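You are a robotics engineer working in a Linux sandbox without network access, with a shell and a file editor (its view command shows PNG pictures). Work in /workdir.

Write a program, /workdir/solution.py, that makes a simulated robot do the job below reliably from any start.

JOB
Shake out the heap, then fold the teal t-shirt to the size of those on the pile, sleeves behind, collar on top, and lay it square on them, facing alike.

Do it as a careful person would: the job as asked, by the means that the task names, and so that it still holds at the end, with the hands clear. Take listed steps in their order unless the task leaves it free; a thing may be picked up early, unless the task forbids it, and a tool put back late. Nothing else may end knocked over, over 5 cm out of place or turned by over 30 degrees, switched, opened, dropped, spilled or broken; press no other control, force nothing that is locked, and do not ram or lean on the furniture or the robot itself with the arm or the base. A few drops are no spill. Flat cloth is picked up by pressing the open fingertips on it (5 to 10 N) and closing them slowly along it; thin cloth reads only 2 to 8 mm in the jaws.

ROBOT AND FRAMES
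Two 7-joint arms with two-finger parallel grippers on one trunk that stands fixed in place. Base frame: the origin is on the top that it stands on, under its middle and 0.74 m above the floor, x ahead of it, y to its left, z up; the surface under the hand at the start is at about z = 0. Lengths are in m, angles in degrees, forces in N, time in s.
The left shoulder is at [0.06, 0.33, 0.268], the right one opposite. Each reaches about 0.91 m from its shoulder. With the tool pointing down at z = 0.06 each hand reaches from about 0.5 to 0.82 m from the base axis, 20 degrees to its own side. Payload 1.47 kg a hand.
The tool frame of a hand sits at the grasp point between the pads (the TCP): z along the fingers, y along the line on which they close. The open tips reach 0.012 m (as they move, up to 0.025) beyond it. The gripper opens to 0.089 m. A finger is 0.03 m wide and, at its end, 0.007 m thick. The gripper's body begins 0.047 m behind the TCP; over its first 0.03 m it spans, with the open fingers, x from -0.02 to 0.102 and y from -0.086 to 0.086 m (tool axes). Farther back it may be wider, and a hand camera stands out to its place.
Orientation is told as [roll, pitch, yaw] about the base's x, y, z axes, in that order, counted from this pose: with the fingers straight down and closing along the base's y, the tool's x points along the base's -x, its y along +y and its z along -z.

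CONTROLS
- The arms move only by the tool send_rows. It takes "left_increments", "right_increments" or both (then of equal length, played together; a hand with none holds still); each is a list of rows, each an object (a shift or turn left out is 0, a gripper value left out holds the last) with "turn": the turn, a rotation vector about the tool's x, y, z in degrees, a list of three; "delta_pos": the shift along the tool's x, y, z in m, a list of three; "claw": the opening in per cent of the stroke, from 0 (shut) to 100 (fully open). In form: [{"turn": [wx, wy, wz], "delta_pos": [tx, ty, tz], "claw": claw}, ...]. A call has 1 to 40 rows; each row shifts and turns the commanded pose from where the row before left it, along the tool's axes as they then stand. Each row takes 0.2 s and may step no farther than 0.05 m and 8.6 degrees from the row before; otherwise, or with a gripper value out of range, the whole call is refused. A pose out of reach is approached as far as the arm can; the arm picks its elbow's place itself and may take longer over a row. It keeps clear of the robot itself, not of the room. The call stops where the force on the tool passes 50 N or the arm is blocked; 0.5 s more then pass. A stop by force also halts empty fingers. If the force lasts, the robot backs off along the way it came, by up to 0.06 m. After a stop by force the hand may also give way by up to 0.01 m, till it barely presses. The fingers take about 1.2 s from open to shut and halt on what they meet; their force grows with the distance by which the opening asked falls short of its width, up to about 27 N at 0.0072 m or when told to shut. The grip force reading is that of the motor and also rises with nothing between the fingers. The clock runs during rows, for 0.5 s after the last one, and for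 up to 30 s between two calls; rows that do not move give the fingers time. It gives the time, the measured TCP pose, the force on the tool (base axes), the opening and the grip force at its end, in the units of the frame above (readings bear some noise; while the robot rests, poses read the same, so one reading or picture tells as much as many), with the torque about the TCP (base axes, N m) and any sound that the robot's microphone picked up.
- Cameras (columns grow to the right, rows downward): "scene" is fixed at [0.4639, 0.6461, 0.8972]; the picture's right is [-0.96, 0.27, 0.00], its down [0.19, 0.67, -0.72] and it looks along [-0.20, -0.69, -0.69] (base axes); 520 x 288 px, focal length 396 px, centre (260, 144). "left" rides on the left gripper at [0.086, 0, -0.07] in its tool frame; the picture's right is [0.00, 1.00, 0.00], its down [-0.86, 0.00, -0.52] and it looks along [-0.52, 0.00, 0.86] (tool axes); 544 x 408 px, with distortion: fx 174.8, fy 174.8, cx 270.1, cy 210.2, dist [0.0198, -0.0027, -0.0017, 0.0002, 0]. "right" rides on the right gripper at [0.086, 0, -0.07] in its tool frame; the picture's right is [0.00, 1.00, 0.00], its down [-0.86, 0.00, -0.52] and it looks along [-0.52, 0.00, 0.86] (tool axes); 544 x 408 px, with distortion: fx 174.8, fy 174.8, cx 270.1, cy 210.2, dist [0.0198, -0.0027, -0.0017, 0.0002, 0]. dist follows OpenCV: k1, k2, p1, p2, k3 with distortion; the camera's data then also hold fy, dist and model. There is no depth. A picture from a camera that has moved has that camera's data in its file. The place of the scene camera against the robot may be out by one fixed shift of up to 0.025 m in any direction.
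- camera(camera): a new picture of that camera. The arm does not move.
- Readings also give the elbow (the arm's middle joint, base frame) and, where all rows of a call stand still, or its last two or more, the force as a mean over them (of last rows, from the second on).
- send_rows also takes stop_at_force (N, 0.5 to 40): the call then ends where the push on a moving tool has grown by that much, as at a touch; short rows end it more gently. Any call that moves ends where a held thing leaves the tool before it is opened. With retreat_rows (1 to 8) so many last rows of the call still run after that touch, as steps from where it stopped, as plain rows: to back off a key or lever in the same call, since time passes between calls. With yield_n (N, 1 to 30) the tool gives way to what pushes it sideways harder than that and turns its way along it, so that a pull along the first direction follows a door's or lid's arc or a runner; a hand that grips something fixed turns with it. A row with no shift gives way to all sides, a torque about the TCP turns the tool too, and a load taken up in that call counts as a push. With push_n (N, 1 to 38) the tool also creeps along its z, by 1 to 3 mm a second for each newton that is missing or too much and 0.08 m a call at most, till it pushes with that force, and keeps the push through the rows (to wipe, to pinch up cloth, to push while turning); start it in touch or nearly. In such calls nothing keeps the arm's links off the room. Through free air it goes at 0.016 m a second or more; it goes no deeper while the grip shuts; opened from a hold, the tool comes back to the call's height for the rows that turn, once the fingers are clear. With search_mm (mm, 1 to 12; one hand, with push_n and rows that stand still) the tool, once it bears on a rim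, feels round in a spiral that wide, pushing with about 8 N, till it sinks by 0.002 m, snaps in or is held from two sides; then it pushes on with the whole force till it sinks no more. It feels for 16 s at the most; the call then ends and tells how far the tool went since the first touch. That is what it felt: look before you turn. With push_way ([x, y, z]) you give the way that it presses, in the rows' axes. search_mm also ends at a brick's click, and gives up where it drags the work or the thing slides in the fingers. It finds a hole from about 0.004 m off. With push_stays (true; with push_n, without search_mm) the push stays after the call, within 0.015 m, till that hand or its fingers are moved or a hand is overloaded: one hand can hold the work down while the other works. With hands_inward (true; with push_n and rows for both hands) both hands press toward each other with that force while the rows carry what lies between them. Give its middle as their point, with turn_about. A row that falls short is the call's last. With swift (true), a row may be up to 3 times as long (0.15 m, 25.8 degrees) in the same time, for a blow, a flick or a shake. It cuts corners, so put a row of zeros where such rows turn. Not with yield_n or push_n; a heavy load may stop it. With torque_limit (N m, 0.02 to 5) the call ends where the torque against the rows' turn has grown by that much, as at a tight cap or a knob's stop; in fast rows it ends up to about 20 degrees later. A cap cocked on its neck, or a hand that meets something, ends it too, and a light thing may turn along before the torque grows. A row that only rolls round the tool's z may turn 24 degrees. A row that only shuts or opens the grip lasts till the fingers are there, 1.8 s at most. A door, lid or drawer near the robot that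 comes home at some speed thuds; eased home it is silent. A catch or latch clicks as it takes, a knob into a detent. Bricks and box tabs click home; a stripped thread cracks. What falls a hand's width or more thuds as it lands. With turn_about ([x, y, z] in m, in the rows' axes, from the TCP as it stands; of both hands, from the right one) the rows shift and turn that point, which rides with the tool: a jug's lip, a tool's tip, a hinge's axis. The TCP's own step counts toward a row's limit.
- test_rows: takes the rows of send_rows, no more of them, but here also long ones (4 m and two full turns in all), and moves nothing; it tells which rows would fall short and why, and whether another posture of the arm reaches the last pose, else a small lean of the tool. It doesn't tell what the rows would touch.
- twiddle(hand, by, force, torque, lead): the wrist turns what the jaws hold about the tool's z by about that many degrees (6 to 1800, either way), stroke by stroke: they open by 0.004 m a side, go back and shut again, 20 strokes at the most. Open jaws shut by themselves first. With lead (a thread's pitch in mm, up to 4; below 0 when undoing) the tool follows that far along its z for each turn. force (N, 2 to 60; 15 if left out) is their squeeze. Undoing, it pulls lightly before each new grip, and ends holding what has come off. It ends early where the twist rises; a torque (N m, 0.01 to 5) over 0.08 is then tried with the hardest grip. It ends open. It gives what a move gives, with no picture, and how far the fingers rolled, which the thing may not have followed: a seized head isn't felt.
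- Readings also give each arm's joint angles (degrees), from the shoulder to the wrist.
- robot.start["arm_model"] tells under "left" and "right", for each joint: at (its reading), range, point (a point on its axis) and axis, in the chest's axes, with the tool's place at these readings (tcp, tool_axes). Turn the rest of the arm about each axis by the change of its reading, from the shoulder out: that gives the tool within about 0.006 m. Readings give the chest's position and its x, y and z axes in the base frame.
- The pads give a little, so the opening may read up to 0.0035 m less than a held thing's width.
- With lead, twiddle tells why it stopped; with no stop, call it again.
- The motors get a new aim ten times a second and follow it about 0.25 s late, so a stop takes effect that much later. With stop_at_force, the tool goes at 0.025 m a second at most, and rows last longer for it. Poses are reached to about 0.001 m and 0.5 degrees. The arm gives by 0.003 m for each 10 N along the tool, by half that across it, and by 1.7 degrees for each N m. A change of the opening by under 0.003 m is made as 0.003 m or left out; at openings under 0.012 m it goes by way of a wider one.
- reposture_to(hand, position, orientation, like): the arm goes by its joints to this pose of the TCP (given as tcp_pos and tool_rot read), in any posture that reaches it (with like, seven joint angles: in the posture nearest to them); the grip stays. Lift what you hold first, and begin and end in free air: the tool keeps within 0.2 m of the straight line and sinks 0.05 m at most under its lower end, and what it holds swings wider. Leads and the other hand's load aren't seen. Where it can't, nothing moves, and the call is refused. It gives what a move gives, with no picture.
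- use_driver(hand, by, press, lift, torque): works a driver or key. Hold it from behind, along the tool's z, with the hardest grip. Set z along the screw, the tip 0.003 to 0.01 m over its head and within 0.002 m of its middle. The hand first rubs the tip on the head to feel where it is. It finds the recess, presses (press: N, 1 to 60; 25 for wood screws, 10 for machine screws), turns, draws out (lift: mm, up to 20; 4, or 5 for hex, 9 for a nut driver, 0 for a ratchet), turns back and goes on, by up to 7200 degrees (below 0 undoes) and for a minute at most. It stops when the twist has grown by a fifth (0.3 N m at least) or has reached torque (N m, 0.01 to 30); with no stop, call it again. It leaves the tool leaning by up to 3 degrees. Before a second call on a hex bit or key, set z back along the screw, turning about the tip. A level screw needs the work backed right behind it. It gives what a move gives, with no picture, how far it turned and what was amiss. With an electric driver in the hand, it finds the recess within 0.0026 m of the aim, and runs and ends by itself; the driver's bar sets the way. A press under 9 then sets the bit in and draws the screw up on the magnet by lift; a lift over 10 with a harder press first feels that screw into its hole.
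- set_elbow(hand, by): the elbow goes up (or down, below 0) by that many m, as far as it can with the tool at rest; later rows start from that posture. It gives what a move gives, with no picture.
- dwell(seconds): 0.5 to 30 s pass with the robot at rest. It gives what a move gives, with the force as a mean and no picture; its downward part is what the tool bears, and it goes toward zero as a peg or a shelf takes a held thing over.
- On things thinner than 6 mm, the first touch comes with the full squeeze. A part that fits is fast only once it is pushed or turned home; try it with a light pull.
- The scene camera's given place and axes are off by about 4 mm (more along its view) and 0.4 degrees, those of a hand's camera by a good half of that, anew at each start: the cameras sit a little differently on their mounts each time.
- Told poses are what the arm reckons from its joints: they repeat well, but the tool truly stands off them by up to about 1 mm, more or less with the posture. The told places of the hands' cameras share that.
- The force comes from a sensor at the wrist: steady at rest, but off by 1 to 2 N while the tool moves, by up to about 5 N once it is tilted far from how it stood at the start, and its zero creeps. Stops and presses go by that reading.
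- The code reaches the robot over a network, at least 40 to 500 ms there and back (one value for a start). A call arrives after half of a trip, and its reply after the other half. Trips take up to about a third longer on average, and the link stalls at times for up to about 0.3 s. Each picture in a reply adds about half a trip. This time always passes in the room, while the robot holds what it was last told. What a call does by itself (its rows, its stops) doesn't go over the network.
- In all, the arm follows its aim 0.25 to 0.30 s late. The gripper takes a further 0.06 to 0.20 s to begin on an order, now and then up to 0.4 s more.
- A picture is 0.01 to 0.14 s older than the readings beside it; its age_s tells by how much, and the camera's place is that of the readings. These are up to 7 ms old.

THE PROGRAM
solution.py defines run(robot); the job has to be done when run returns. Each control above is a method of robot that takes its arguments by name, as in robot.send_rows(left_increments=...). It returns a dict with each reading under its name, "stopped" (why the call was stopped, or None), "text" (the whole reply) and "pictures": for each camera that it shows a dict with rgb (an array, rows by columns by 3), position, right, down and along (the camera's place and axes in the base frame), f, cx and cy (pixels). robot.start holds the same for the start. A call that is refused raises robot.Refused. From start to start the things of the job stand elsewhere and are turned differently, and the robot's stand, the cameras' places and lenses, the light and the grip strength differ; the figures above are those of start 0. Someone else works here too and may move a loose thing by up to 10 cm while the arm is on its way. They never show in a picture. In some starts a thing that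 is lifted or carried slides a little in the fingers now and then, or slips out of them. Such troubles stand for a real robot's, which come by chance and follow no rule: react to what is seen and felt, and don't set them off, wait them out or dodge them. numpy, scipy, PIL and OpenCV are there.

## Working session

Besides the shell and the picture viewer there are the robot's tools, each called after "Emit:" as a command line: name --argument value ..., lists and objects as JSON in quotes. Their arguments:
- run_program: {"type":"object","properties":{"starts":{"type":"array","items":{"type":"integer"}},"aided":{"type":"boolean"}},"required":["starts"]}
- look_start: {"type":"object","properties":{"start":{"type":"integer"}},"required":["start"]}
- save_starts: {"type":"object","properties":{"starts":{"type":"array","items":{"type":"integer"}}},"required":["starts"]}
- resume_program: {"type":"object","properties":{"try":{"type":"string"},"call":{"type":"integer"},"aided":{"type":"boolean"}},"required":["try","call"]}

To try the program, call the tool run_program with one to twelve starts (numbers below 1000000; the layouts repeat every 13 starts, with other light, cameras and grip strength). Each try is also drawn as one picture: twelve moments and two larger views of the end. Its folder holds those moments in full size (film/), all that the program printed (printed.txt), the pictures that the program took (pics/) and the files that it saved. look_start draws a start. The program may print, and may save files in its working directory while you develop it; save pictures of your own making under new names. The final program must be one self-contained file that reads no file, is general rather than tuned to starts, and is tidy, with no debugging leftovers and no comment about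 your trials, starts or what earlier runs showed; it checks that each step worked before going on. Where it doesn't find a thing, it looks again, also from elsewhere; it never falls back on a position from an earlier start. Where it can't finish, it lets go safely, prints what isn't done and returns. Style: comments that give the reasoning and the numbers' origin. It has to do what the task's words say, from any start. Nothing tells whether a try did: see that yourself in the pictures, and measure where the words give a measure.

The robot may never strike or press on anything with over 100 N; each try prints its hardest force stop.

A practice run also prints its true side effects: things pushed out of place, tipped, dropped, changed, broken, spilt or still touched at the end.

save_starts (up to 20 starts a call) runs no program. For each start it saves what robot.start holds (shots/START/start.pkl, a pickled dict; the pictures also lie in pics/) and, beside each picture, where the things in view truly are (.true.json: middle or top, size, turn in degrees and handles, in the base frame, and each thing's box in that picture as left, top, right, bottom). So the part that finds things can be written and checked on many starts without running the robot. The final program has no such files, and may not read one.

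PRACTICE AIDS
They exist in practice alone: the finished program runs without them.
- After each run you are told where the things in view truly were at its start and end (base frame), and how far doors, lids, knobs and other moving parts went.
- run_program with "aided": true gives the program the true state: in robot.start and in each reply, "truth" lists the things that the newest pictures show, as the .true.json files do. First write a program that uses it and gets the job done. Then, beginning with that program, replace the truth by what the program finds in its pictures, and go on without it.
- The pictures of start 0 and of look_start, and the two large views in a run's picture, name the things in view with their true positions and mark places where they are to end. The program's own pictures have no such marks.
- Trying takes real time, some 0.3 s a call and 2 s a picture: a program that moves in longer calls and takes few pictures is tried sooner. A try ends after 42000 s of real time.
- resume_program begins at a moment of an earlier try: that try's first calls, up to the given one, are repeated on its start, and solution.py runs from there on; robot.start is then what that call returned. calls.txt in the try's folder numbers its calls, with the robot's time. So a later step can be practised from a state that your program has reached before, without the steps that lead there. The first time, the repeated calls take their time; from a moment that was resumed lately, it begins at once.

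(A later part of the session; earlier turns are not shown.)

```bash
cd /workdir/dev; cat src/h_job.py
```

```text
# ---------------------------------------------------------------- the job

SIDES = {"left": -1, "right": 1}           # which way each hand lies along the table
ANY_TWIST = (0, -30, 30, -60, 60, 90)
V = dict(press=7, close=6, end=0.085, fold_across=True, hem_hands=2, hem_across=True, hem_rise=0.09,
         carry="fold", bite=0.035, taper=0.03, rise=0.07)


def note(*args, **more):
    pass


class Worker:
    """Looking, taking and letting go: what all steps of the job are made of."""

    def __init__(self, robot):
        self.room = find_room([robot.start["pictures"][h] for h in HANDS])
        self.body = Body(robot, self.room)
        self.eyes = Eyes(self.body)
        self.misses = 0

    def spot(self, depth, run, z):
        return above(self.room.place(depth, run), z)

    def area(self, depths, runs):
        return np.array([self.room.place(d, r) for d in np.linspace(*depths, 5) for r in np.linspace(*runs, 7)])

    def look(self, areas, roam=0.09, centre=None):
        """Pictures of an area for each hand, from at most roam beside its middle (or centre)."""
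        shifts = roam * np.array([a * self.room.ahead + b * self.room.left for a in (-1, 0, 1) for b in (-1, 0, 1)])
        steps = {h: [self.eyes.viewpoints(h, points, shifts + (points.mean(0) if centre is None else centre))]
                 for h, points in areas.items()}
        self.body.begin(self.body.plan(steps, "a look"))
        return [self.eyes.shot(h) for h in areas]

    def halves(self, attempt):
        """The table's halves, to be looked at from another place at each attempt."""
        depths = [(0.1, 0.55), (0.02, 0.35), (0.25, 0.6)][attempt]
        return {"left": self.area(depths, (0.1, 0.55)), "right": self.area(depths, (0.62, 1.08))}

    def find_shirt(self, areas=None):
        """The shirt as it lies. Where it is not seen whole, the free hands look from elsewhere."""
        areas = areas or {"left": self.area((0.02, 0.45), (0.1, 0.45)), "right": self.area((0.02, 0.45), (0.35, 0.7))}
        for attempt in range(3):
            view = TopView(self.room, self.look({h: a for h, a in areas.items() if h not in self.body.holding}))
            parts = [mask for mask, wood in view.cloth_parts(self.room.pile.outside(view.xy) < 0.012) if wood < 0.2]
            areas = self.halves(attempt)
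            if parts:
                cloth = Cloth(view, parts[0])
                around = ndimage.binary_dilation(cloth.mask, iterations=3) & ~cloth.mask
                note("view", view=view, cloth=cloth, seen=view.seen[around].mean())
                if view.seen[around].mean() > (0.6 if self.body.holding else 0.96) or attempt == 2:
                    return cloth
                some = cloth.points[::len(cloth.points) // 30]
                areas = {h: some + 0.08 * (1 + attempt) * side * -self.room.left for h, side in SIDES.items()}
        raise Failure("the shirt was not found")

    def find_pile(self):
        """Measures the pile from above, searching the table for it where need be."""
        corners = self.room.pile.corners() if self.room.pile else None
        for attempt in range(3):
            if corners is None:
                view = TopView(self.room, self.look(self.halves(attempt)), 0.04)
                on_wood = [mask for mask, wood in view.cloth_parts() if wood > 0.2]
                if not on_wood:
                    continue
                corners = cv2.boxPoints(cv2.minAreaRect(view.xy[on_wood[0]].astype(np.float32)))
            try:
                self.room.pile = Pile(self.room, [self.look_down_on(corners), self.look_down_on(corners, 0.12)])
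                note("pile", pile=self.room.pile)
                return self.room.pile
            except Failure as failure:
                note("no pile", why=failure)
                corners = None
        raise Failure("the pile was not found")

    def handiest(self, point):
        """The hand that has point nearest to the middle of its reach."""
        return min(HANDS, key=lambda h: abs(np.linalg.norm(point - self.body.arms[h].base) - 0.4))

    def look_down_on(self, corners, aside=0.0):
        """A picture of a rectangle from straight above, or of its middle from a little aside."""
        middle = corners.mean(0)
        rim = np.vstack(np.linspace(corners, np.roll(corners, 1, 0), 4)) - middle
        points = middle + np.vstack([rim * scale for scale in ((0.4, 0.7) if aside else (1.1, 1.2, 1.3))])
        centre = middle + aside * unit(self.room.place(0.15, self.room.LENGTH / 2) - middle)
        return self.look({self.handiest(middle): points}, 0.025, centre)[0]

    def inset(self):
        """How far within an edge to pinch: half the opening and a little, more after a miss."""
        return 0.021 + 0.004 * (self.misses % 3)

    def take(self, plan, pinches):
        """Goes to the pinches with which plan begins, presses with 7 N and closes the fingers slowly."""
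        body = self.body
        body.begin(plan)
        body.go(plan.legs[:1], {h: p.opening for h, p in pinches.items()})
        # Four rows pass till the fingers bear on the cloth. Rows that stand still would each wait
        # for the fingers, so the hand rubs to and fro by a millimetre.
        shut = np.concatenate([np.zeros(3), np.linspace(0, 1, V["close"] + 1), np.ones(2)])
        rub = 0.0006 * (-1) ** np.arange(len(shut))
        paths = {}
        for hand, pinch in pinches.items():
            closing = pose_axes(body.aim[hand])[:2, 1]
            inward = -closing * np.sign(closing @ pinch.out)
            paths[hand] = np.tile(body.aim[hand], (len(shut), 1))
            paths[hand][:, :2] += np.outer(shut * pinch.reach, inward) + np.outer(rub, across(inward))
            body.taken_at[hand] = body.aim[hand]
        body.holding |= set(pinches)
        body.send(paths, {h: p.opening * (1 - shut) for h, p in pinches.items()}, push_n=V["press"])
        if any(body.gap(h) > 0.008 for h in pinches):
            body.grip({h: 0 for h in pinches})
        self.check_hold(Missed)
        self.misses = 0

    def check_hold(self, failure=Failure):
        # Empty jaws read 0, and a single sheet pinched double 1.6 mm.
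        for hand in self.body.holding:
            if self.body.gap(hand) < 0.0006:
                raise failure(f"the {hand} hand holds no cloth")

    def carry(self, legs, **options):
        self.body.go(legs, **options)
        self.check_hold()

    def release(self, hands=HANDS):
        """Opens the hands that hold, and draws them back out of the cloth and up."""
        body, steps = self.body, {}
        for hand in sorted(body.holding & set(hands)):
            back = body.aim[hand][:3] - 0.03 * pose_axes(body.aim[hand])[:, 2]
            ends = np.array([above(shift, z) for shift in leans(0.03, 0.06) for z in (CLEAR, CLEAR + 0.06)])
            steps[hand] = [Step([[back, above(back[:2] + end[:2], max(back[2], end[2]))] for end in ends],
                                20 * (np.linalg.norm(ends[:, :2], axis=1) - ends[:, 2]))]
        if steps:
            body.grip({h: READY for h in steps})
            body.holding -= set(steps)
            body.move(body.search(steps).legs)

    def let_go(self):
        """Lowers whatever is held onto the free part of the table, and opens the hands."""
        body = self.body
        self.release([h for h in HANDS if body.gap(h) < 0.0006])
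        raised = [h for h in HANDS if h in body.holding and body.aim[h][2] > 0.12]
        for depth in (0.18, 0.28) if raised else ():
            plan = body.search({h: [through([self.spot(depth, np.clip(self.room.run(body.aim[h]), 0.2, 0.58), 0.08)],
                                            0, range(-120, 121, 60), LOW_LEANS, 0.1)] for h in raised})
            if plan.margin >= body.LEAST_MARGIN:
                body.begin(plan)
                body.move(plan.legs)
                break
        self.release()

    def first_with_room(self, options, what, enough=0.008):
        """The first of options (pairs of a label and steps) that leaves enough room, or else the
        cheapest; gives its label and plan."""
        found = []
        for label, steps in options:
            plan = self.body.search(steps)
            note("plan", what=what, margin=plan.margin, cost=plan.cost)
            if plan.margin >= enough:
                return label, plan
            if plan.margin >= self.body.LEAST_MARGIN:
                found.append((label, plan))
        if not found:
            raise Failure(f"the arms have no room for {what}")
        return min(found, key=lambda f: f[1].cost)


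class Job(Worker):
    """Shakes the shirt out, lays it flat on its face, folds it, and turns it over onto the pile.

    Each stage is given the shirt as it lies, checks that the stage before has worked, does its
    part, and returns the next stage."""

    # ---- shaking out

    def middle_run(self):
        """Where the shirt is worked on: between the arms, as far as the pile allows."""
        between = np.mean([self.room.run(arm.base) for arm in self.body.arms.values()])
        return np.clip(min(between, self.room.run(self.room.pile.corners()).min() - 0.25), 0.33, 0.47)

    def hang(self, cloth, tips):
        """The left hand lifts the shirt by one of tips, shakes it, and trails it along the table."""
        middle = self.middle_run()

        def option(tip, beyond):
            grasp, out = cloth.tip_near(tip, self.inset())
            pinch = Pinch(grasp, across(out), READY, twists=ANY_TWIST, surface=0.006)
            twists = (-90, 0, 90)
            # The shirt is 0.5 m long from corner to corner.
            top = self.spot(0.17, middle + beyond, 0.5)
            way = [[self.spot(0.17, middle, 0.42)], [top], [top - [0, 0, 0.11], top], [self.spot(0.16, middle - 0.05, 0.27)]]
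            first = above(0.7 * grasp + 0.3 * self.room.place(0.17, middle), 0.22)
            return pinch, {"left": [pinch.approach(), through([first], 0, (-50, 0, 50), HIGH_LEANS, 0.3)]
                           + [Step([part]) if len(part) == 2 else through(part, 0, twists, HIGH_LEANS, 0.2) for part in way]
                           + [through([self.spot(0.15, middle - 0.29, 0.03)], 0, twists, LOW_LEANS, 0.5)]}

        pinch, plan = self.first_with_room((option(tip, beyond) for tip in tips for beyond in (0.2, 0.14)),
                                           "lifting the shirt")
        self.take(plan, {"left": pinch})
        self.carry(plan.legs[1:4], speed=0.35)
        self.shake(plan.legs[4], 3)
        note("hung")
        self.carry(plan.legs[5:], speed=0.3)
        note("trailed")

    def shake(self, leg, times):
        """Plays a leg of two poses, there and back, swiftly and several times."""
        stopped = self.body.send({h: stroke[[0, 1] * times + [1]] for h, stroke in leg.items()}, swift=True)
        if stopped:
            raise Failure(stopped)
        self.check_hold()

    def shake_out(self, cloth):
        """Hangs the shirt from one end after another, and spreads it between the last two.

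        What trails farthest behind the hand is a sleeve or a corner of the hem. Spread between a
        sleeve and the opposite corner, the shirt shows its collar and one whole side."""
        # Tips at the wall are those that were held last time.
        tips = sorted(cloth.sharpest(), key=lambda tip: self.room.depth(tip) < 0.14)
        for _ in range(4):
            if not self.body.holding:
                self.hang(cloth, tips)
            middle = self.middle_run()
            cloth = self.find_shirt({"right": self.area((0.03, 0.3), (middle - 0.09, middle + 0.23))})
            tips = [cloth.farthest(-self.room.left)]
            # From a true end it trails 0.37 m or more.
            length = np.linalg.norm(tips[0] - self.body.aim["left"][:2])
            note("length", length=length)
            if length > 0.36:
                grasp, out = cloth.tip_near(tips[0], self.inset())
                try:
                    return self.spread({"right": Pinch(grasp, across(out), twists=ANY_TWIST, surface=0.005)}, 0.47, 0.29)
                except Missed:
                    self.misses += 1
                    self.release(["right"])
            else:
                tips = sorted(cloth.sharpest(), key=self.room.run, reverse=True)
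                tips = [tip for tip in cloth.sharpest() if self.room.run(tip) > self.room.run(tips[0]) - 0.05] + tips
                self.release()
        raise Failure("the shirt stays tangled")

    def spread(self, pinches, widest, hanging, flaps=None):
        """Both hands lift the shirt, pull it taut (widest apart at most), shake it and lay it down
        toward the wall, which turns it over. hanging is its length below the hands.

        A hand named in flaps holds that far beyond the crease that is wanted at the wall, and
        comes back by as much at the end."""
        body, room, middle = self.body, self.room, self.middle_run()
        held = {h: pinches[h].point if h in pinches else body.aim[h][:2] for h in HANDS}
        flaps = {"left": 0.0, "right": 0.0, **(flaps or {})}
        width = min(widest, np.linalg.norm(held["left"] - held["right"]))
        turn, twists = wrap(heading(room.left) - heading(held["left"] - held["right"])), (-35, 0, 35)
        end = V["end"] if any(flaps.values()) else 0.06

        def place(hand, depth, width, z):
            return self.spot(depth, middle + SIDES[hand] * width / 2, z + flaps[hand])

        def laying(hand, depth, width):
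            top, flap = place(hand, depth, width, hanging + 0.06), flaps[hand]
            # The hands go a little farther than they sink, which draws the cloth smooth.
            touch, half = min(hanging - 0.09, depth - end - 0.04), 0.11
            last = [place(hand, end + flap / 4, width, 0.012), place(hand, end + 1.25 * flap, width, 0.008 - 0.9 * flap)]
            return [Step([[top]]), Step([[place(hand, depth - 0.06, width, hanging + 0.04), top]]),
                    through([place(hand, end + z + 0.015, width, z) for z in (touch, half)], turn, twists, HIGH_LEANS, 0.5),
                    through(last[:1], turn, (-20, 0, 20), LOW_LEANS, 4), Step([last[1:]])]

        def lifting(hand, depth):
            top = place(hand, depth, width, hanging + 0.06)
            return [pinches[hand].approach() if hand in pinches else STAY,
                    through([above(0.6 * held[hand] + 0.4 * top[:2], 0.2)], 0.4 * turn, twists, HIGH_LEANS, 0.3),
                    through([top], turn, twists, HIGH_LEANS, 0.3)] + laying(hand, depth, max(width, widest - 0.04))

        # The hanging shirt has to stay in front of an arm that stands between the hands.
        limit = min(room.depth(arm.base) - 0.085 + (abs(room.run(arm.base) - middle) > 0.2) for arm in body.arms.values())
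        depths = min(limit, end + hanging + 0.01) - np.array([0, 0.025, 0.055, 0.1])
        depth, plan = self.first_with_room(((d, {h: lifting(h, d) for h in HANDS}) for d in depths),
                                           "spreading the shirt", 0.005)
        self.take(plan, pinches)
        self.carry(plan.legs[1:3], speed=0.3)
        for apart in np.arange(widest, width + 0.005, -0.03):
            plan = body.search({h: [Step([[place(h, depth, apart, hanging + 0.06)]])] for h in HANDS})
            if plan.margin >= body.LEAST_MARGIN:
                body.move(plan.legs, speed=0.025, stop_at_force=2.5)
                break
        width = np.linalg.norm((body.aim["left"] - body.aim["right"])[:2]) - 0.015
        note("stretched", width=width, photos=len(pinches) == 2)
        _, plan = self.first_with_room(((w, {h: laying(h, depth, w) for h in HANDS}) for w in (width, width - 0.03)),
                                       "laying the shirt down", body.LEAST_MARGIN)
        body.go(plan.legs[:1])
        self.shake(plan.legs[1], 2)
        self.carry(plan.legs[2:], speed=0.18)
        note("spread", photos=len(pinches) == 2)
        self.release()

    # ---- laying it flat

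    def flatten(self, cloth):
        """Takes the shirt, however it lies, one step nearer to lying flat on its face.

        Hung from one shoulder and the hem's corner below it, the shirt has no part that could
        droop, so it is laid down flat, turned over, with the held sleeve on top. If it lay face
        up, that is also the fold of its first side."""
        match = cloth.match()
        frame, side = match.frame, match.side
        note("match", cloth=cloth, match=match)
        face_up = cloth.print is not None and np.linalg.norm(frame.local(cloth.print) - [0, OUTLINE.PRINT]) < 0.05
        clear = match.score > 0.48 and match.parts["collar"] > 0.75 and cloth.print is None
        self.turnings += 1
        if not (cloth.area > 0.062 and (clear or face_up and match.score > 0.42)) or self.turnings > 4:
            self.turnings = 0
            self.shake_out(cloth)
            return self.flatten
        # While the print is yet to be seen, the sleeve must not come to cover it.
        x, out = self.room.pile.width / 2 if face_up else 0.112, side * frame.side
        shoulder = cloth.edge(frame.at(side * x, OUTLINE.top_edge(x)), -frame.down, 0.025) + (self.inset() + 0.003) * frame.down
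        corner = cloth.tip_near(cloth.farthest(unit(frame.down + 0.7 * out)), self.inset())[0]
        at_hem = "left" if self.room.run(corner) < self.room.run(shoulder) else "right"
        self.spread({at_hem: Pinch(corner, out, twists=ANY_TWIST, surface=0.005),
                     OTHER[at_hem]: Pinch(shoulder, out, twists=(0, -20, 20))},
                    0.37, 0.23 + x, {at_hem: 0.04} if face_up else None)
        return self.fold_side if face_up else self.flatten

    # ---- folding

    def folding(self, pinch, goal, rise, height):
        """Steps that take a pinched edge over to goal. The fingers end up pointing back along the
        flap, so that its edge is left turned over."""
        back = unit(pinch.point - goal)
        points = arc(above(pinch.point, 0.003), above(goal, height), rise)
        return [pinch.approach(), through(points[:3], 0, (0, -15, 15), pitches(back, range(-20, 61, 20), (-20, 0, 20)), 1, 30 * back),
                through(points[3:], 0, (0, -15, 15), pitches(back, range(-60, 76, 15), (-40, -20, 0, 20, 40)), 3,
                        45 * back - np.asarray(pinch.lean))]

    def fold_over(self, options, what, enough=1):
        """Makes one of some folds; each maps hands to the arguments of folding."""
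        pinches, plan = self.first_with_room((({h: fold[0] for h, fold in option.items()},
                                               {h: self.folding(*fold) for h, fold in option.items()})
                                              for option in options), what, enough)
        self.take(plan, pinches)
        self.carry(plan.legs[1:], speed=0.15)
        note("folded " + what, photos=True)
        self.release()

    def fold_side(self, cloth):
        """Folds the second side onto the back, by its cuff and its corner of the hem."""
        match = cloth.match()
        frame, side = match.frame, match.side
        note("match", cloth=cloth, match=match)
        if cloth.print is not None or match.score < 0.45 or cloth.area < 0.085:
            return self.flatten(cloth)
        out, self.down = side * frame.side, frame.down
        x, y = frame.local(cloth.points).T
        levels = np.arange(0.07, 0.37, 0.03)
        first = np.polyfit(levels, [(side * x[np.abs(y - level) < 0.015]).min(initial=0) for level in levels], 1)
        note("first crease", top=np.polyval(first, 0.04), hem=np.polyval(first, 0.4))
        cuff = cloth.tip_near(cloth.points[np.argmax(side * x - 0.3 * y - (y > 0.27))], self.inset())[0]
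        corner = cloth.tip_near(cloth.farthest(unit(frame.down + 0.7 * out)), self.inset())[0]
        folds = []
        for middle, rise in ((cuff, V["rise"]), (corner, 0.025)):
            if V["fold_across"]:
                pinch = Pinch(middle, out, one_sided=True, twists=(0, -20, 20))
            else:
                pinch = Pinch(middle, frame.down, twists=(0, -20, 20), lean=-20 * out)
            far, along = frame.local(pinch.point)
            # The creases run together a little toward the hem, which must not show at the end.
            crease = np.polyval(first, along) + self.room.pile.width + V["taper"] * (0.25 - along / OUTLINE.LENGTH)
            folds.append((pinch, frame.at(2 * side * (crease + 0.003) - far, along), rise, 0.015))
        folds.sort(key=lambda fold: self.room.run(fold[1]))
        try:
            self.fold_over([dict(zip(HANDS, folds))], "a side")
        except Failure:
            if self.body.holding:
                raise
            for fold in sorted(folds, key=lambda fold: fold[2]):
                self.fold_over([{h: fold} for h in HANDS], "a side")
        return self.fold_hem

    def measure(self, cloth):
        """Frame, width and length of the shirt with both its sides folded."""
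        middle, along, width, length = rectangle(cloth.points)
        if abs(along @ self.down) < 0.7:
            along, width, length = across(along), length, width
        self.down = along * np.sign(along @ self.down)
        note("measure", width=width, length=length, fill=cloth.area / width / length)
        return Frame(middle - self.down * length / 2, self.down), width, length

    def fold_hem(self, cloth):
        """Folds the hem up over the back."""
        frame, width, length = self.measure(cloth)
        if width > 0.26 or length < 0.36:
            return self.flatten(cloth)
        x, y = frame.local(cloth.points).T
        band = x[(y > length - 0.06) & (y < length - 0.03)]
        centre, half = (band.min() + band.max()) / 2, np.ptp(band) / 2

        def fold(x, wide):
            middle = cloth.edge(frame.at(x, length), frame.down) - self.inset() * frame.down
            if V["hem_across"]:
                pinch = Pinch(middle, frame.down, one_sided=True, twists=(0, -20, 20), surface=0.005)
            else:
                pinch = Pinch(middle, frame.side, wide, twists=(0, -20, 20), surface=0.005)
            # The bend itself takes up about 0.01 m of cloth.
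            return pinch, frame.at(x, 2 * self.room.pile.length + 0.01 - frame.local(pinch.point)[1]), V["hem_rise"], 0.022

        if V["hem_hands"] == 2:
            pair = [fold(centre + side * (half - 0.02), 0.03) for side in (-1, 1)]
            try:
                self.fold_over([dict(zip(HANDS, pair)), dict(zip(HANDS, pair[::-1]))], "the hem")
                return self.stack
            except Failure:
                if self.body.holding:
                    raise
        self.fold_over([{h: fold(centre, 0.055)} for h in HANDS], "the hem")
        return self.stack

    # ---- onto the pile

    def stack(self, cloth):
        """Lifts the packet by one edge and lays it on the pile so that it turns over."""
        frame, width, length = self.measure(cloth)
        if length > 0.36:
            return self.fold_hem(cloth)
        pile, bite = self.find_pile(), V["bite"]
        top = pile.top + 0.008

        def to(points, z, turn, way, weight, liked=0):
            return through([above(p, z) for p in points], turn, (0,), pitches(way, range(-45, 46, 15), (-8, 0, 8)),
                           weight, liked * way)

        def option(hand, out, size, onward):
            """out leads from the packet's middle to the edge that is held, onward from the pile's."""
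            edge = cloth.edge(frame.at(0, length / 2) + size / 2 * out, out)
            opening = bite + (0.012 if self.misses % 2 == 0 else -0.008)
            pinch = Pinch(edge + (opening / 2 - bite) * out, out, opening, one_sided=True, surface=0.012)
            hanging, turn = size - bite, wrap(heading(-onward) - heading(out))
            end = pile.middle + (size / 2 - bite) * onward
            high = top + hanging + 0.05
            start, over = pinch.point - 0.5 * hanging * out, end - (hanging + 0.02) * onward
            # The way to the pile leads round the arm's own base.
            base = self.body.arms[hand].base
            away = np.linspace(start, over, 5)[1:-1] - base
            via = base + away * np.maximum(1, 0.25 / np.linalg.norm(away, axis=1))[:, None]
            return (hand, pinch), {hand: [
                pinch.approach(), to([pinch.point - 0.3 * hanging * out], 0.5 * hanging, 0, out, 0.5),
                to([start], high, 0, out, 0.5), to(via[:2], high, turn / 2, direction(heading(out) + turn / 2), 0.5),
                to([via[2], over], high, turn, -onward, 0.5),
                to([end - (hanging + 0.01) * onward], high - 0.045, turn, -onward, 0.5),
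                to([end], top + 0.02, turn, -onward, 3, V.get("pitch", 30))]}

        edges = ([(frame.down, length, pile.frame.down)] if V["carry"] == "fold" else
                 [(side * frame.side, width, -side * pile.frame.side) for side in (-1, 1)])
        try:
            (hand, pinch), plan = self.first_with_room((option(h, *e) for e in edges for h in HANDS), "carrying the folded shirt", 1)
        except Failure:
            edges = [(frame.down, length, pile.frame.down)] + [(side * frame.side, width, -side * pile.frame.side) for side in (-1, 1)]
            (hand, pinch), plan = self.first_with_room((option(h, *e) for e in edges for h in HANDS), "carrying the folded shirt", 1)
        self.take(plan, {hand: pinch})
        note("packet pinched", photos=True)
        self.carry(plan.legs[1:3], speed=0.15)
        note("packet up", photos=True)
        self.carry(plan.legs[3:5], speed=0.2, rest=3)
        note("over pile", photos=True)
        self.carry(plan.legs[5:], speed=0.1)
        note("on pile", photos=True)
        self.release()
        note("end", view=TopView(self.room, [self.look_down_on(self.room.pile.corners())], 0.06))

    def run(self):
        self.turnings = 0
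        self.body.grip({h: READY for h in HANDS})
        self.find_pile()
        stage = self.flatten
        for _ in range(30):
            try:
                stage = stage(self.find_shirt())
                if stage is None:
                    return
            except Missed as failure:
                note("MISSED", why=failure)
                self.misses += 1
                self.let_go()
            except Failure as failure:
                note("FAILED", why=failure)
                self.turnings += 2
                self.let_go()
                stage = self.flatten
```

```bash
cd /workdir/dev; cat src/a_geometry.py src/b_pictures.py
```

```text
from collections import namedtuple

import numpy as np
import cv2
from scipy import ndimage
from scipy.spatial.transform import Rotation

HANDS = ("left", "right")
OTHER = {"left": "right", "right": "left"}
TOOL_DOWN = np.diag([-1.0, 1.0, -1.0])   # tool axes at roll = pitch = yaw = 0
STROKE = 0.089                           # the gripper's full opening
READY = 0.04                             # the opening at which an empty hand is kept
TIP = 0.025                              # from the TCP to the tips of the shut fingers


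class Failure(Exception):
    """A step that did not work; the text says which."""


class Missed(Failure):
    """A pinch that caught no cloth, and so has left the shirt as it was."""


def unit(v):
    v = np.asarray(v, float)
    return v / max(np.linalg.norm(v), 1e-12)


def heading(v):
    """Direction of a horizontal vector in degrees."""
    return float(np.degrees(np.arctan2(v[1], v[0])))


def direction(degrees):
    return np.array([np.cos(np.radians(degrees)), np.sin(np.radians(degrees))])


def above(xy, z):
    return np.array([xy[0], xy[1], z])


def across(v):
    """A horizontal vector turned a quarter turn to the left."""
    return np.array([-v[1], v[0]])


def wrap(degrees):
    return (degrees + 180.0) % 360.0 - 180.0


def pose(xy, z, yaw=0.0, lean=(0.0, 0.0)):
    """A hand's pose as six numbers that can be blended linearly.

    The place is that of the fingertips, from which held cloth hangs. yaw turns the tool about
    its own axis (0: the fingers close along y and the camera is on the -x side); lean then
    swings the fingers from straight down toward that horizontal direction, by its length in
    degrees."""
    return np.array([xy[0], xy[1], z, yaw, lean[0], lean[1]], float)


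def pose_axes(poses):
    """Rotation matrices of an array of poses."""
    p = np.asarray(poses, float).reshape(-1, 6)
    zero = np.zeros(len(p))
    swing = Rotation.from_rotvec(np.stack([p[:, 5], -p[:, 4], zero], 1), degrees=True)
    twist = Rotation.from_rotvec(np.stack([zero, zero, p[:, 3]], 1), degrees=True)
    return ((swing * twist).as_matrix() @ TOOL_DOWN).reshape(np.shape(poses)[:-1] + (3, 3))


def pose_from(places, axes, near_yaw=0.0):
    """The poses that have these fingertip places and rotation matrices."""
    z = axes[..., 2]
    level = np.linalg.norm(z[..., :2], axis=-1, keepdims=True)
    poses = np.concatenate([places, 0 * level, z[..., :2] / (level + 1e-12)
                            * np.degrees(np.arctan2(level, -z[..., 2:]))], -1)
    twist = pose_axes(poses).swapaxes(-1, -2) @ axes
    yaw = np.degrees(np.arctan2(twist[..., 0, 1], twist[..., 0, 0]))
    poses[..., 3] = near_yaw + wrap(yaw - near_yaw)
    return poses


def cross(a, b):
    """np.cross over the last axis, without its overhead."""
    return a[..., [1, 2, 0]] * b[..., [2, 0, 1]] - a[..., [2, 0, 1]] * b[..., [1, 2, 0]]


def from_segment(points, a, b):
    """Distances of points from the segment between a and b."""
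    a, b = np.asarray(a, points.dtype), np.asarray(b, points.dtype)
    rel, along = points - a, b - a
    rel = rel - np.clip(rel @ along / (along @ along), 0, 1)[..., None] * along
    return np.sqrt(np.einsum("...i,...i", rel, rel))


class Arm:
    """Kinematics of one arm, from robot.start["arm_model"], for many postures at once."""

    # Balls that cover the hand with its fingers READY (x, y, z in the tool frame, and radius):
    # flange with plug, body, linkage, camera with its stalk, the box opposite, and the fingers.
    HAND_BALLS = np.array([[0, 0.02, -0.160, 0.044], [0, -0.02, -0.160, 0.044],
                           [0, 0.02, -0.105, 0.038], [0, -0.02, -0.105, 0.038],
                           [0, 0.036, -0.055, 0.030], [0, -0.036, -0.055, 0.030],
                           [0.086, 0, -0.078, 0.024], [0.055, 0, -0.105, 0.018],
                           [-0.038, 0, -0.085, 0.026], [-0.038, 0, -0.115, 0.026],
                           [0, 0, 0, 0.020]])
    # Radii for shoulder (3), upper arm (2), elbow (2), forearm (4), wrist (3) and last motor (2).
    LINK_RADII = np.array([0.06, 0.055, 0.055, 0.058, 0.058, 0.062, 0.055, 0.052, 0.05, 0.05, 0.045,
                           0.045, 0.045, 0.048, 0.045, 0.045])
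    RADII = np.concatenate([LINK_RADII, HAND_BALLS[:, 3]]).astype(np.float32)
    # The robot keeps its arms farther from each other than their shells need, most at the shoulders.
    WIDE_RADII = RADII + np.repeat(np.float32([0.02, 0.008, 0]), [5, 8, 14])
    WRIST = len(LINK_RADII) - 3      # the balls from this one on move with the hand
    # Postures with the hand about 0.2 m over the table, 0.27, 0.35 and 0.45 m ahead of the base.
    RESTS = np.radians([[0, -40, 0, 158, 0, 62, 0], [0, -20, 0, 145, 0, 55, 0], [0, 0, 0, 120, 0, 60, 0]])

    def __init__(self, model, chest):
        self.at = np.radians(model["at"])
        self.limits = np.radians(model["range"])
        self.points = np.array(model["point"]) + chest
        self.axes = np.array([unit(a) for a in model["axis"]])
        self.tool = Rotation.from_matrix(np.array(model["tool_axes"]).T).as_matrix()
        self.tip = np.array(model["tcp"]) + chest + TIP * self.tool[:, 2]
        self.skew = np.array([np.cross(np.eye(3), a) for a in self.axes])
        self.skew2 = self.skew @ self.skew
        self.base = self.points[0, :2]

    def forward(self, q):
        """Fingertips, tool axes, joint points and joint axes for postures q (n by 7, radians)."""
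        turn = (q - self.at)[:, :, None, None]
        spin = np.eye(3) + np.sin(turn) * self.skew + (1 - np.cos(turn)) * self.skew2
        links = np.empty_like(spin)
        links[:, 0] = spin[:, 0]
        for i in range(1, 7):
            links[:, i] = links[:, i - 1] @ spin[:, i]
        steps = np.diff(np.vstack([self.points, self.tip]), axis=0)
        chain = self.points[0] + np.cumsum((links @ steps[:, :, None])[..., 0], axis=1)
        points = np.concatenate([np.broadcast_to(self.points[0], (len(q), 1, 3)), chain[:, :6]], 1)
        return chain[:, 6], links[:, 6] @ self.tool, points, (links @ self.axes[:, :, None])[..., 0]

    def correction(self, q, places, axes, free=1):
        """The smallest step of the free joints toward fingertip places and tool axes, by damped
        least squares, and the Jacobians it rests on."""
        tip, tool, points, joint_axes = self.forward(q)
        twist = 0.5 * cross(tool.swapaxes(1, 2), axes.swapaxes(1, 2)).sum(1)
        error = np.concatenate([places - tip, twist], 1)
        jac = np.concatenate([cross(joint_axes, tip[:, None] - points), joint_axes], 2).swapaxes(1, 2) * free
        gram = jac @ jac.swapaxes(1, 2)
        step = jac.swapaxes(1, 2) @ np.linalg.solve(gram + 1e-4 * np.eye(6), error[..., None])
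        return np.clip(step[..., 0], -0.5, 0.5), jac

    def follow(self, q, paths):
        """Postures along paths (n by steps by 6) from postures q, and how nimble each is.

        The robot's controller takes the smallest joint step for each row, so the same is done
        here. Nimbleness is about 0.1 in an easy posture and 0 in a singular one."""
        goals = pose_axes(paths)
        q = np.array(np.broadcast_to(q, (len(paths), 7)))
        postures, nimble = np.empty(paths.shape[:2] + (7,)), np.empty(paths.shape[:2])
        for k in range(paths.shape[1]):
            for _ in range(2):
                step, jac = self.correction(q, paths[:, k, :3], goals[:, k])
                q = q + step
            postures[:, k] = q
            nimble[:, k] = np.sqrt(np.abs(np.linalg.det(jac @ jac.swapaxes(1, 2))))
        return postures, nimble

    def reach(self, goals, rolls):
        """Postures for the poses goals with the third joint at rolls (radians).

        They are led there from an easy posture that faces the goal, so elbow and wrist bend the
        usual way."""
        axes = pose_axes(goals)
        out = (goals[:, :3] - 0.15 * axes[:, :, 2])[:, :2] - self.base
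        q = np.tile(self.RESTS[1], (len(goals), 1))
        q[:, 0] = self.axes[0, 2] * np.arctan2(out[:, 1], out[:, 0])
        tip, tool, _, _ = self.forward(q)
        starts = pose_from(tip, tool, goals[:, 3])
        q[:, 6] = np.sign(self.axes[6] @ self.tool[:, 2]) * np.radians(starts[:, 3] - goals[:, 3])
        starts[:, 3] = goals[:, 3]
        for share in (0.2, 0.4, 0.6, 0.8, 1, 1):
            between = starts + share * (goals - starts)
            q[:, [0, 2]] += (share * rolls - q[:, 2])[:, None] * [-1, 1]
            for _ in range(2):
                q = q + self.correction(q, between[:, :3], pose_axes(between), np.arange(7) != 2)[0]
        return np.radians(wrap(np.degrees(q)))

    def balls(self, q):
        """Centres of the balls (radii: RADII) that cover the arm in postures q (... by 7)."""
        tip, tool, p, axes = self.forward(np.reshape(q, (-1, 7)))
        tcp = tip - TIP * tool[:, :, 2]
        # The forearm lies on the fifth joint's axis, which passes beside the elbow.
        root = p[:, 4] + axes[:, 4] * ((p[:, 3] - p[:, 4]) * axes[:, 4]).sum(1, keepdims=True)
        upper, fore = p[:, 2] - p[:, 1], p[:, 4] - root
        # The housings of shoulder, elbow and wrist bulge along their joints' axes, to mirrored
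        # sides on the two arms (whose first axes point up and down).
        side = axes * self.axes[0, 2]
        links = [p[:, 1], p[:, 1] + 0.06 * side[:, 1], p[:, 1] + 0.28 * upper + 0.05 * side[:, 1],
                 p[:, 1] + 0.5 * upper, p[:, 1] + 0.78 * upper - 0.02 * side[:, 3],
                 p[:, 3], p[:, 3] - 0.055 * side[:, 3]]
        links += [root + fore * t for t in (0.12, 0.35, 0.56, 0.78)]
        links += [root + 0.76 * fore - 0.055 * side[:, 5], p[:, 4] - 0.062 * side[:, 5], p[:, 4]]
        links += [tcp - tool[:, :, 2] * back for back in (0.255, 0.20)]
        hand = tcp[:, None] + self.HAND_BALLS[:, :3] @ tool.swapaxes(1, 2)
        balls = np.concatenate([np.stack(links, 1), hand], 1).astype(np.float32)
        return balls.reshape(np.shape(q)[:-1] + (-1, 3))


class Room:
    """The table and what limits the arms around it.

    Table coordinates are (depth, run): the distance from the back edge and from the left end.
    The sizes were measured in the cameras' pictures; where the table stands is found anew."""

    LENGTH, DEPTH = 1.19, 0.60
    SHELF_DEPTH, SHELF_HEIGHT = 0.26, 0.64
    # The post between the arms (ends and radius): its foot, its bracket, and the rod that
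    # leans backward.
    POST = [([0, 0, 0], [0, 0, 0.05], 0.052), ([0.04, 0, 0.12], [-0.04, 0, 0.12], 0.04),
            ([-0.004, 0, 0.12], [-0.2, 0, 0.9], 0.025)]

    def __init__(self, corner, angle):
        self.corner = np.asarray(corner, float)      # back left corner
        self.angle = angle
        self.ahead = direction(angle)                # toward the wall
        self.left = across(self.ahead)
        self.pile = None

    def place(self, depth, run):
        return self.corner - depth * self.ahead - run * self.left

    def depth(self, points):
        return (self.corner - np.asarray(points)[..., :2]) @ self.ahead

    def run(self, points):
        return (self.corner - np.asarray(points)[..., :2]) @ self.left

    def clearance(self, balls, radii):
        """Distances of balls from the nearest of walls, shelf, post and pile."""
        depth, z = self.depth(balls), balls[..., 2]
        # The shelf's brackets slope down to 0.04 m below it at the wall.
        out, below = depth - self.SHELF_DEPTH, self.SHELF_HEIGHT - z - np.maximum(0.04 - 0.27 * depth, 0)
        shelf = np.where((out > 0) & (below > 0), np.hypot(out, below), np.maximum(out, below))
        post = [from_segment(balls, a, b) - radius for a, b, radius in self.POST]
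        pile = [self.pile.distance(balls)] if self.pile else []
        return np.minimum.reduce([depth, self.LENGTH + 0.01 - self.run(balls), shelf] + post + pile) - radii


# ---------------------------------------------------------------- pictures

def project(picture, points):
    """Pixel columns and rows of points (base frame), and which of them lie in the picture."""
    rel = (points - picture["position"]).astype(np.float32)
    axes = np.array([picture["right"], picture["down"], picture["along"]], np.float32)
    x, y, z = np.moveaxis(rel @ axes.T, -1, 0)
    ahead = z > 0.02
    x, y = x / np.maximum(z, 0.02), y / np.maximum(z, 0.02)
    # Far outside the picture the distortion polynomial would fold back, so r2 is capped.
    r2 = np.minimum(x * x + y * y, 5)
    if picture.get("dist") is not None:
        k1, k2, p1, p2, k3 = (float(k) for k in picture["dist"])
        scale = 1 + r2 * (k1 + r2 * (k2 + r2 * k3))
        x, y = (x * scale + 2 * p1 * x * y + p2 * (r2 + 2 * x * x),
                y * scale + 2 * p2 * x * y + p1 * (r2 + 2 * y * y))
    u = picture["f"] * x + picture["cx"]
    v = picture.get("fy", picture["f"]) * y + picture["cy"]
    rows, cols = picture["rgb"].shape[:2]
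    return u, v, ahead & (u >= 0) & (u <= cols - 1) & (v >= 0) & (v <= rows - 1)


def own_gripper(picture, wide_open=False):
    """The pixels of a hand camera's picture that its own gripper covers, generously."""
    mask = np.zeros(picture["rgb"].shape[:2], np.uint8)
    # Outline of the right half, in focal lengths from the picture's centre.
    fingers = ([[0, 0.66], [0.44, 0.66], [0.32, 0.38], [0.36, 0.11], [0.56, 0.11], [0.84, 0.50]] if wide_open
               else [[0, 0.04], [0.31, 0.04], [0.62, 0.50]])
    half = np.array(fingers + [[1.7, 1.0], [1.7, 1.5], [0, 1.5]])
    for side in (1, -1):
        outline = half * [side, 1] * picture["f"] + [picture["cx"], picture["cy"]]
        cv2.fillPoly(mask, [outline.astype(np.int32)], 1)
    return mask > 0


def sample(picture, image, points, hidden=None):
    """The values of image (same size as the picture) at points, and where they are valid."""
    u, v, seen = project(picture, points)
    u, v = u.astype(np.float32), v.astype(np.float32)
    if hidden is not None:
        seen &= cv2.remap(hidden.astype(np.uint8), u, v, cv2.INTER_NEAREST) == 0
    return cv2.remap(image, u, v, cv2.INTER_LINEAR), seen


def find_room(pictures):
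    """The table's place from hand cameras' pictures: the dark joint between top and wall gives
    its back edge, and the steps in brightness at its two ends give the rest."""
    views = []
    for p in pictures:
        grey = cv2.GaussianBlur(p["rgb"].astype(np.float32).mean(2), (0, 0), 1.0)
        views.append((p, np.log(grey + 5), own_gripper(p, True) | (saturation(p["rgb"]) > 0.3)))

    def levels(angle, aheads, lefts):
        a, b = np.meshgrid(aheads, lefts, indexing="ij")
        xy = a[..., None] * direction(angle) + b[..., None] * across(direction(angle))
        points = np.dstack([xy, np.zeros_like(a)])
        return [sample(p, grey, points, hidden) for p, grey, hidden in views]

    def joint(angle, aheads):
        total, count = 0, 0
        for grey, seen in levels(angle, aheads, np.arange(-0.9, 0.9, 0.02)):
            ridge = np.minimum(grey[:-10], grey[10:]) - grey[5:-5]
            ok = seen[:-10] & seen[10:] & seen[5:-5]
            total, count = total + (np.clip(ridge, 0, 0.3) * ok).sum(1), count + ok.sum(1)
        score = total / (count + 10)
        return score.max(), angle, aheads[5 + score.argmax()]

    aheads = np.arange(0.3, 0.8, 0.004)
    _, angle, _ = max(joint(a, aheads) for a in np.arange(-25, 25.1, 1.5))
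    strength, angle, back = max(joint(a, aheads) for a in angle + np.arange(-1, 1.01, 0.25))
    if strength < 0.03:
        raise Failure("the table's back edge was not found")

    lefts = np.arange(-1.3, 1.3, 0.005)
    steps = np.zeros(len(lefts))
    for grey, seen in levels(angle, back - np.arange(0.02, 0.32, 0.01), lefts):
        ok = seen[:, 4:] & seen[:, :-4]
        step = (np.minimum(np.abs(grey[:, 4:] - grey[:, :-4]), 0.15) * ok).sum(0) / (ok.sum(0) + 5)
        steps[2:-2] = np.maximum(steps[2:-2], step)
    span = int(round(Room.LENGTH / 0.005))
    both = ndimage.gaussian_filter1d(steps[span:] + steps[:-span], 1.5)
    # Both arms stand on the table, 0.33 m to either side.
    both[(lefts[span:] < 0.3) | (lefts[:-span] > -0.3)] = 0
    end = lefts[span + both.argmax()]
    return Room(back * direction(angle) + end * across(direction(angle)), angle)


def saturation(rgb):
    rgb = cv2.blur(rgb, (3, 3)).astype(np.float32)
    return (rgb.max(2) - rgb.min(2)) / (rgb.max(2) + 10)
```

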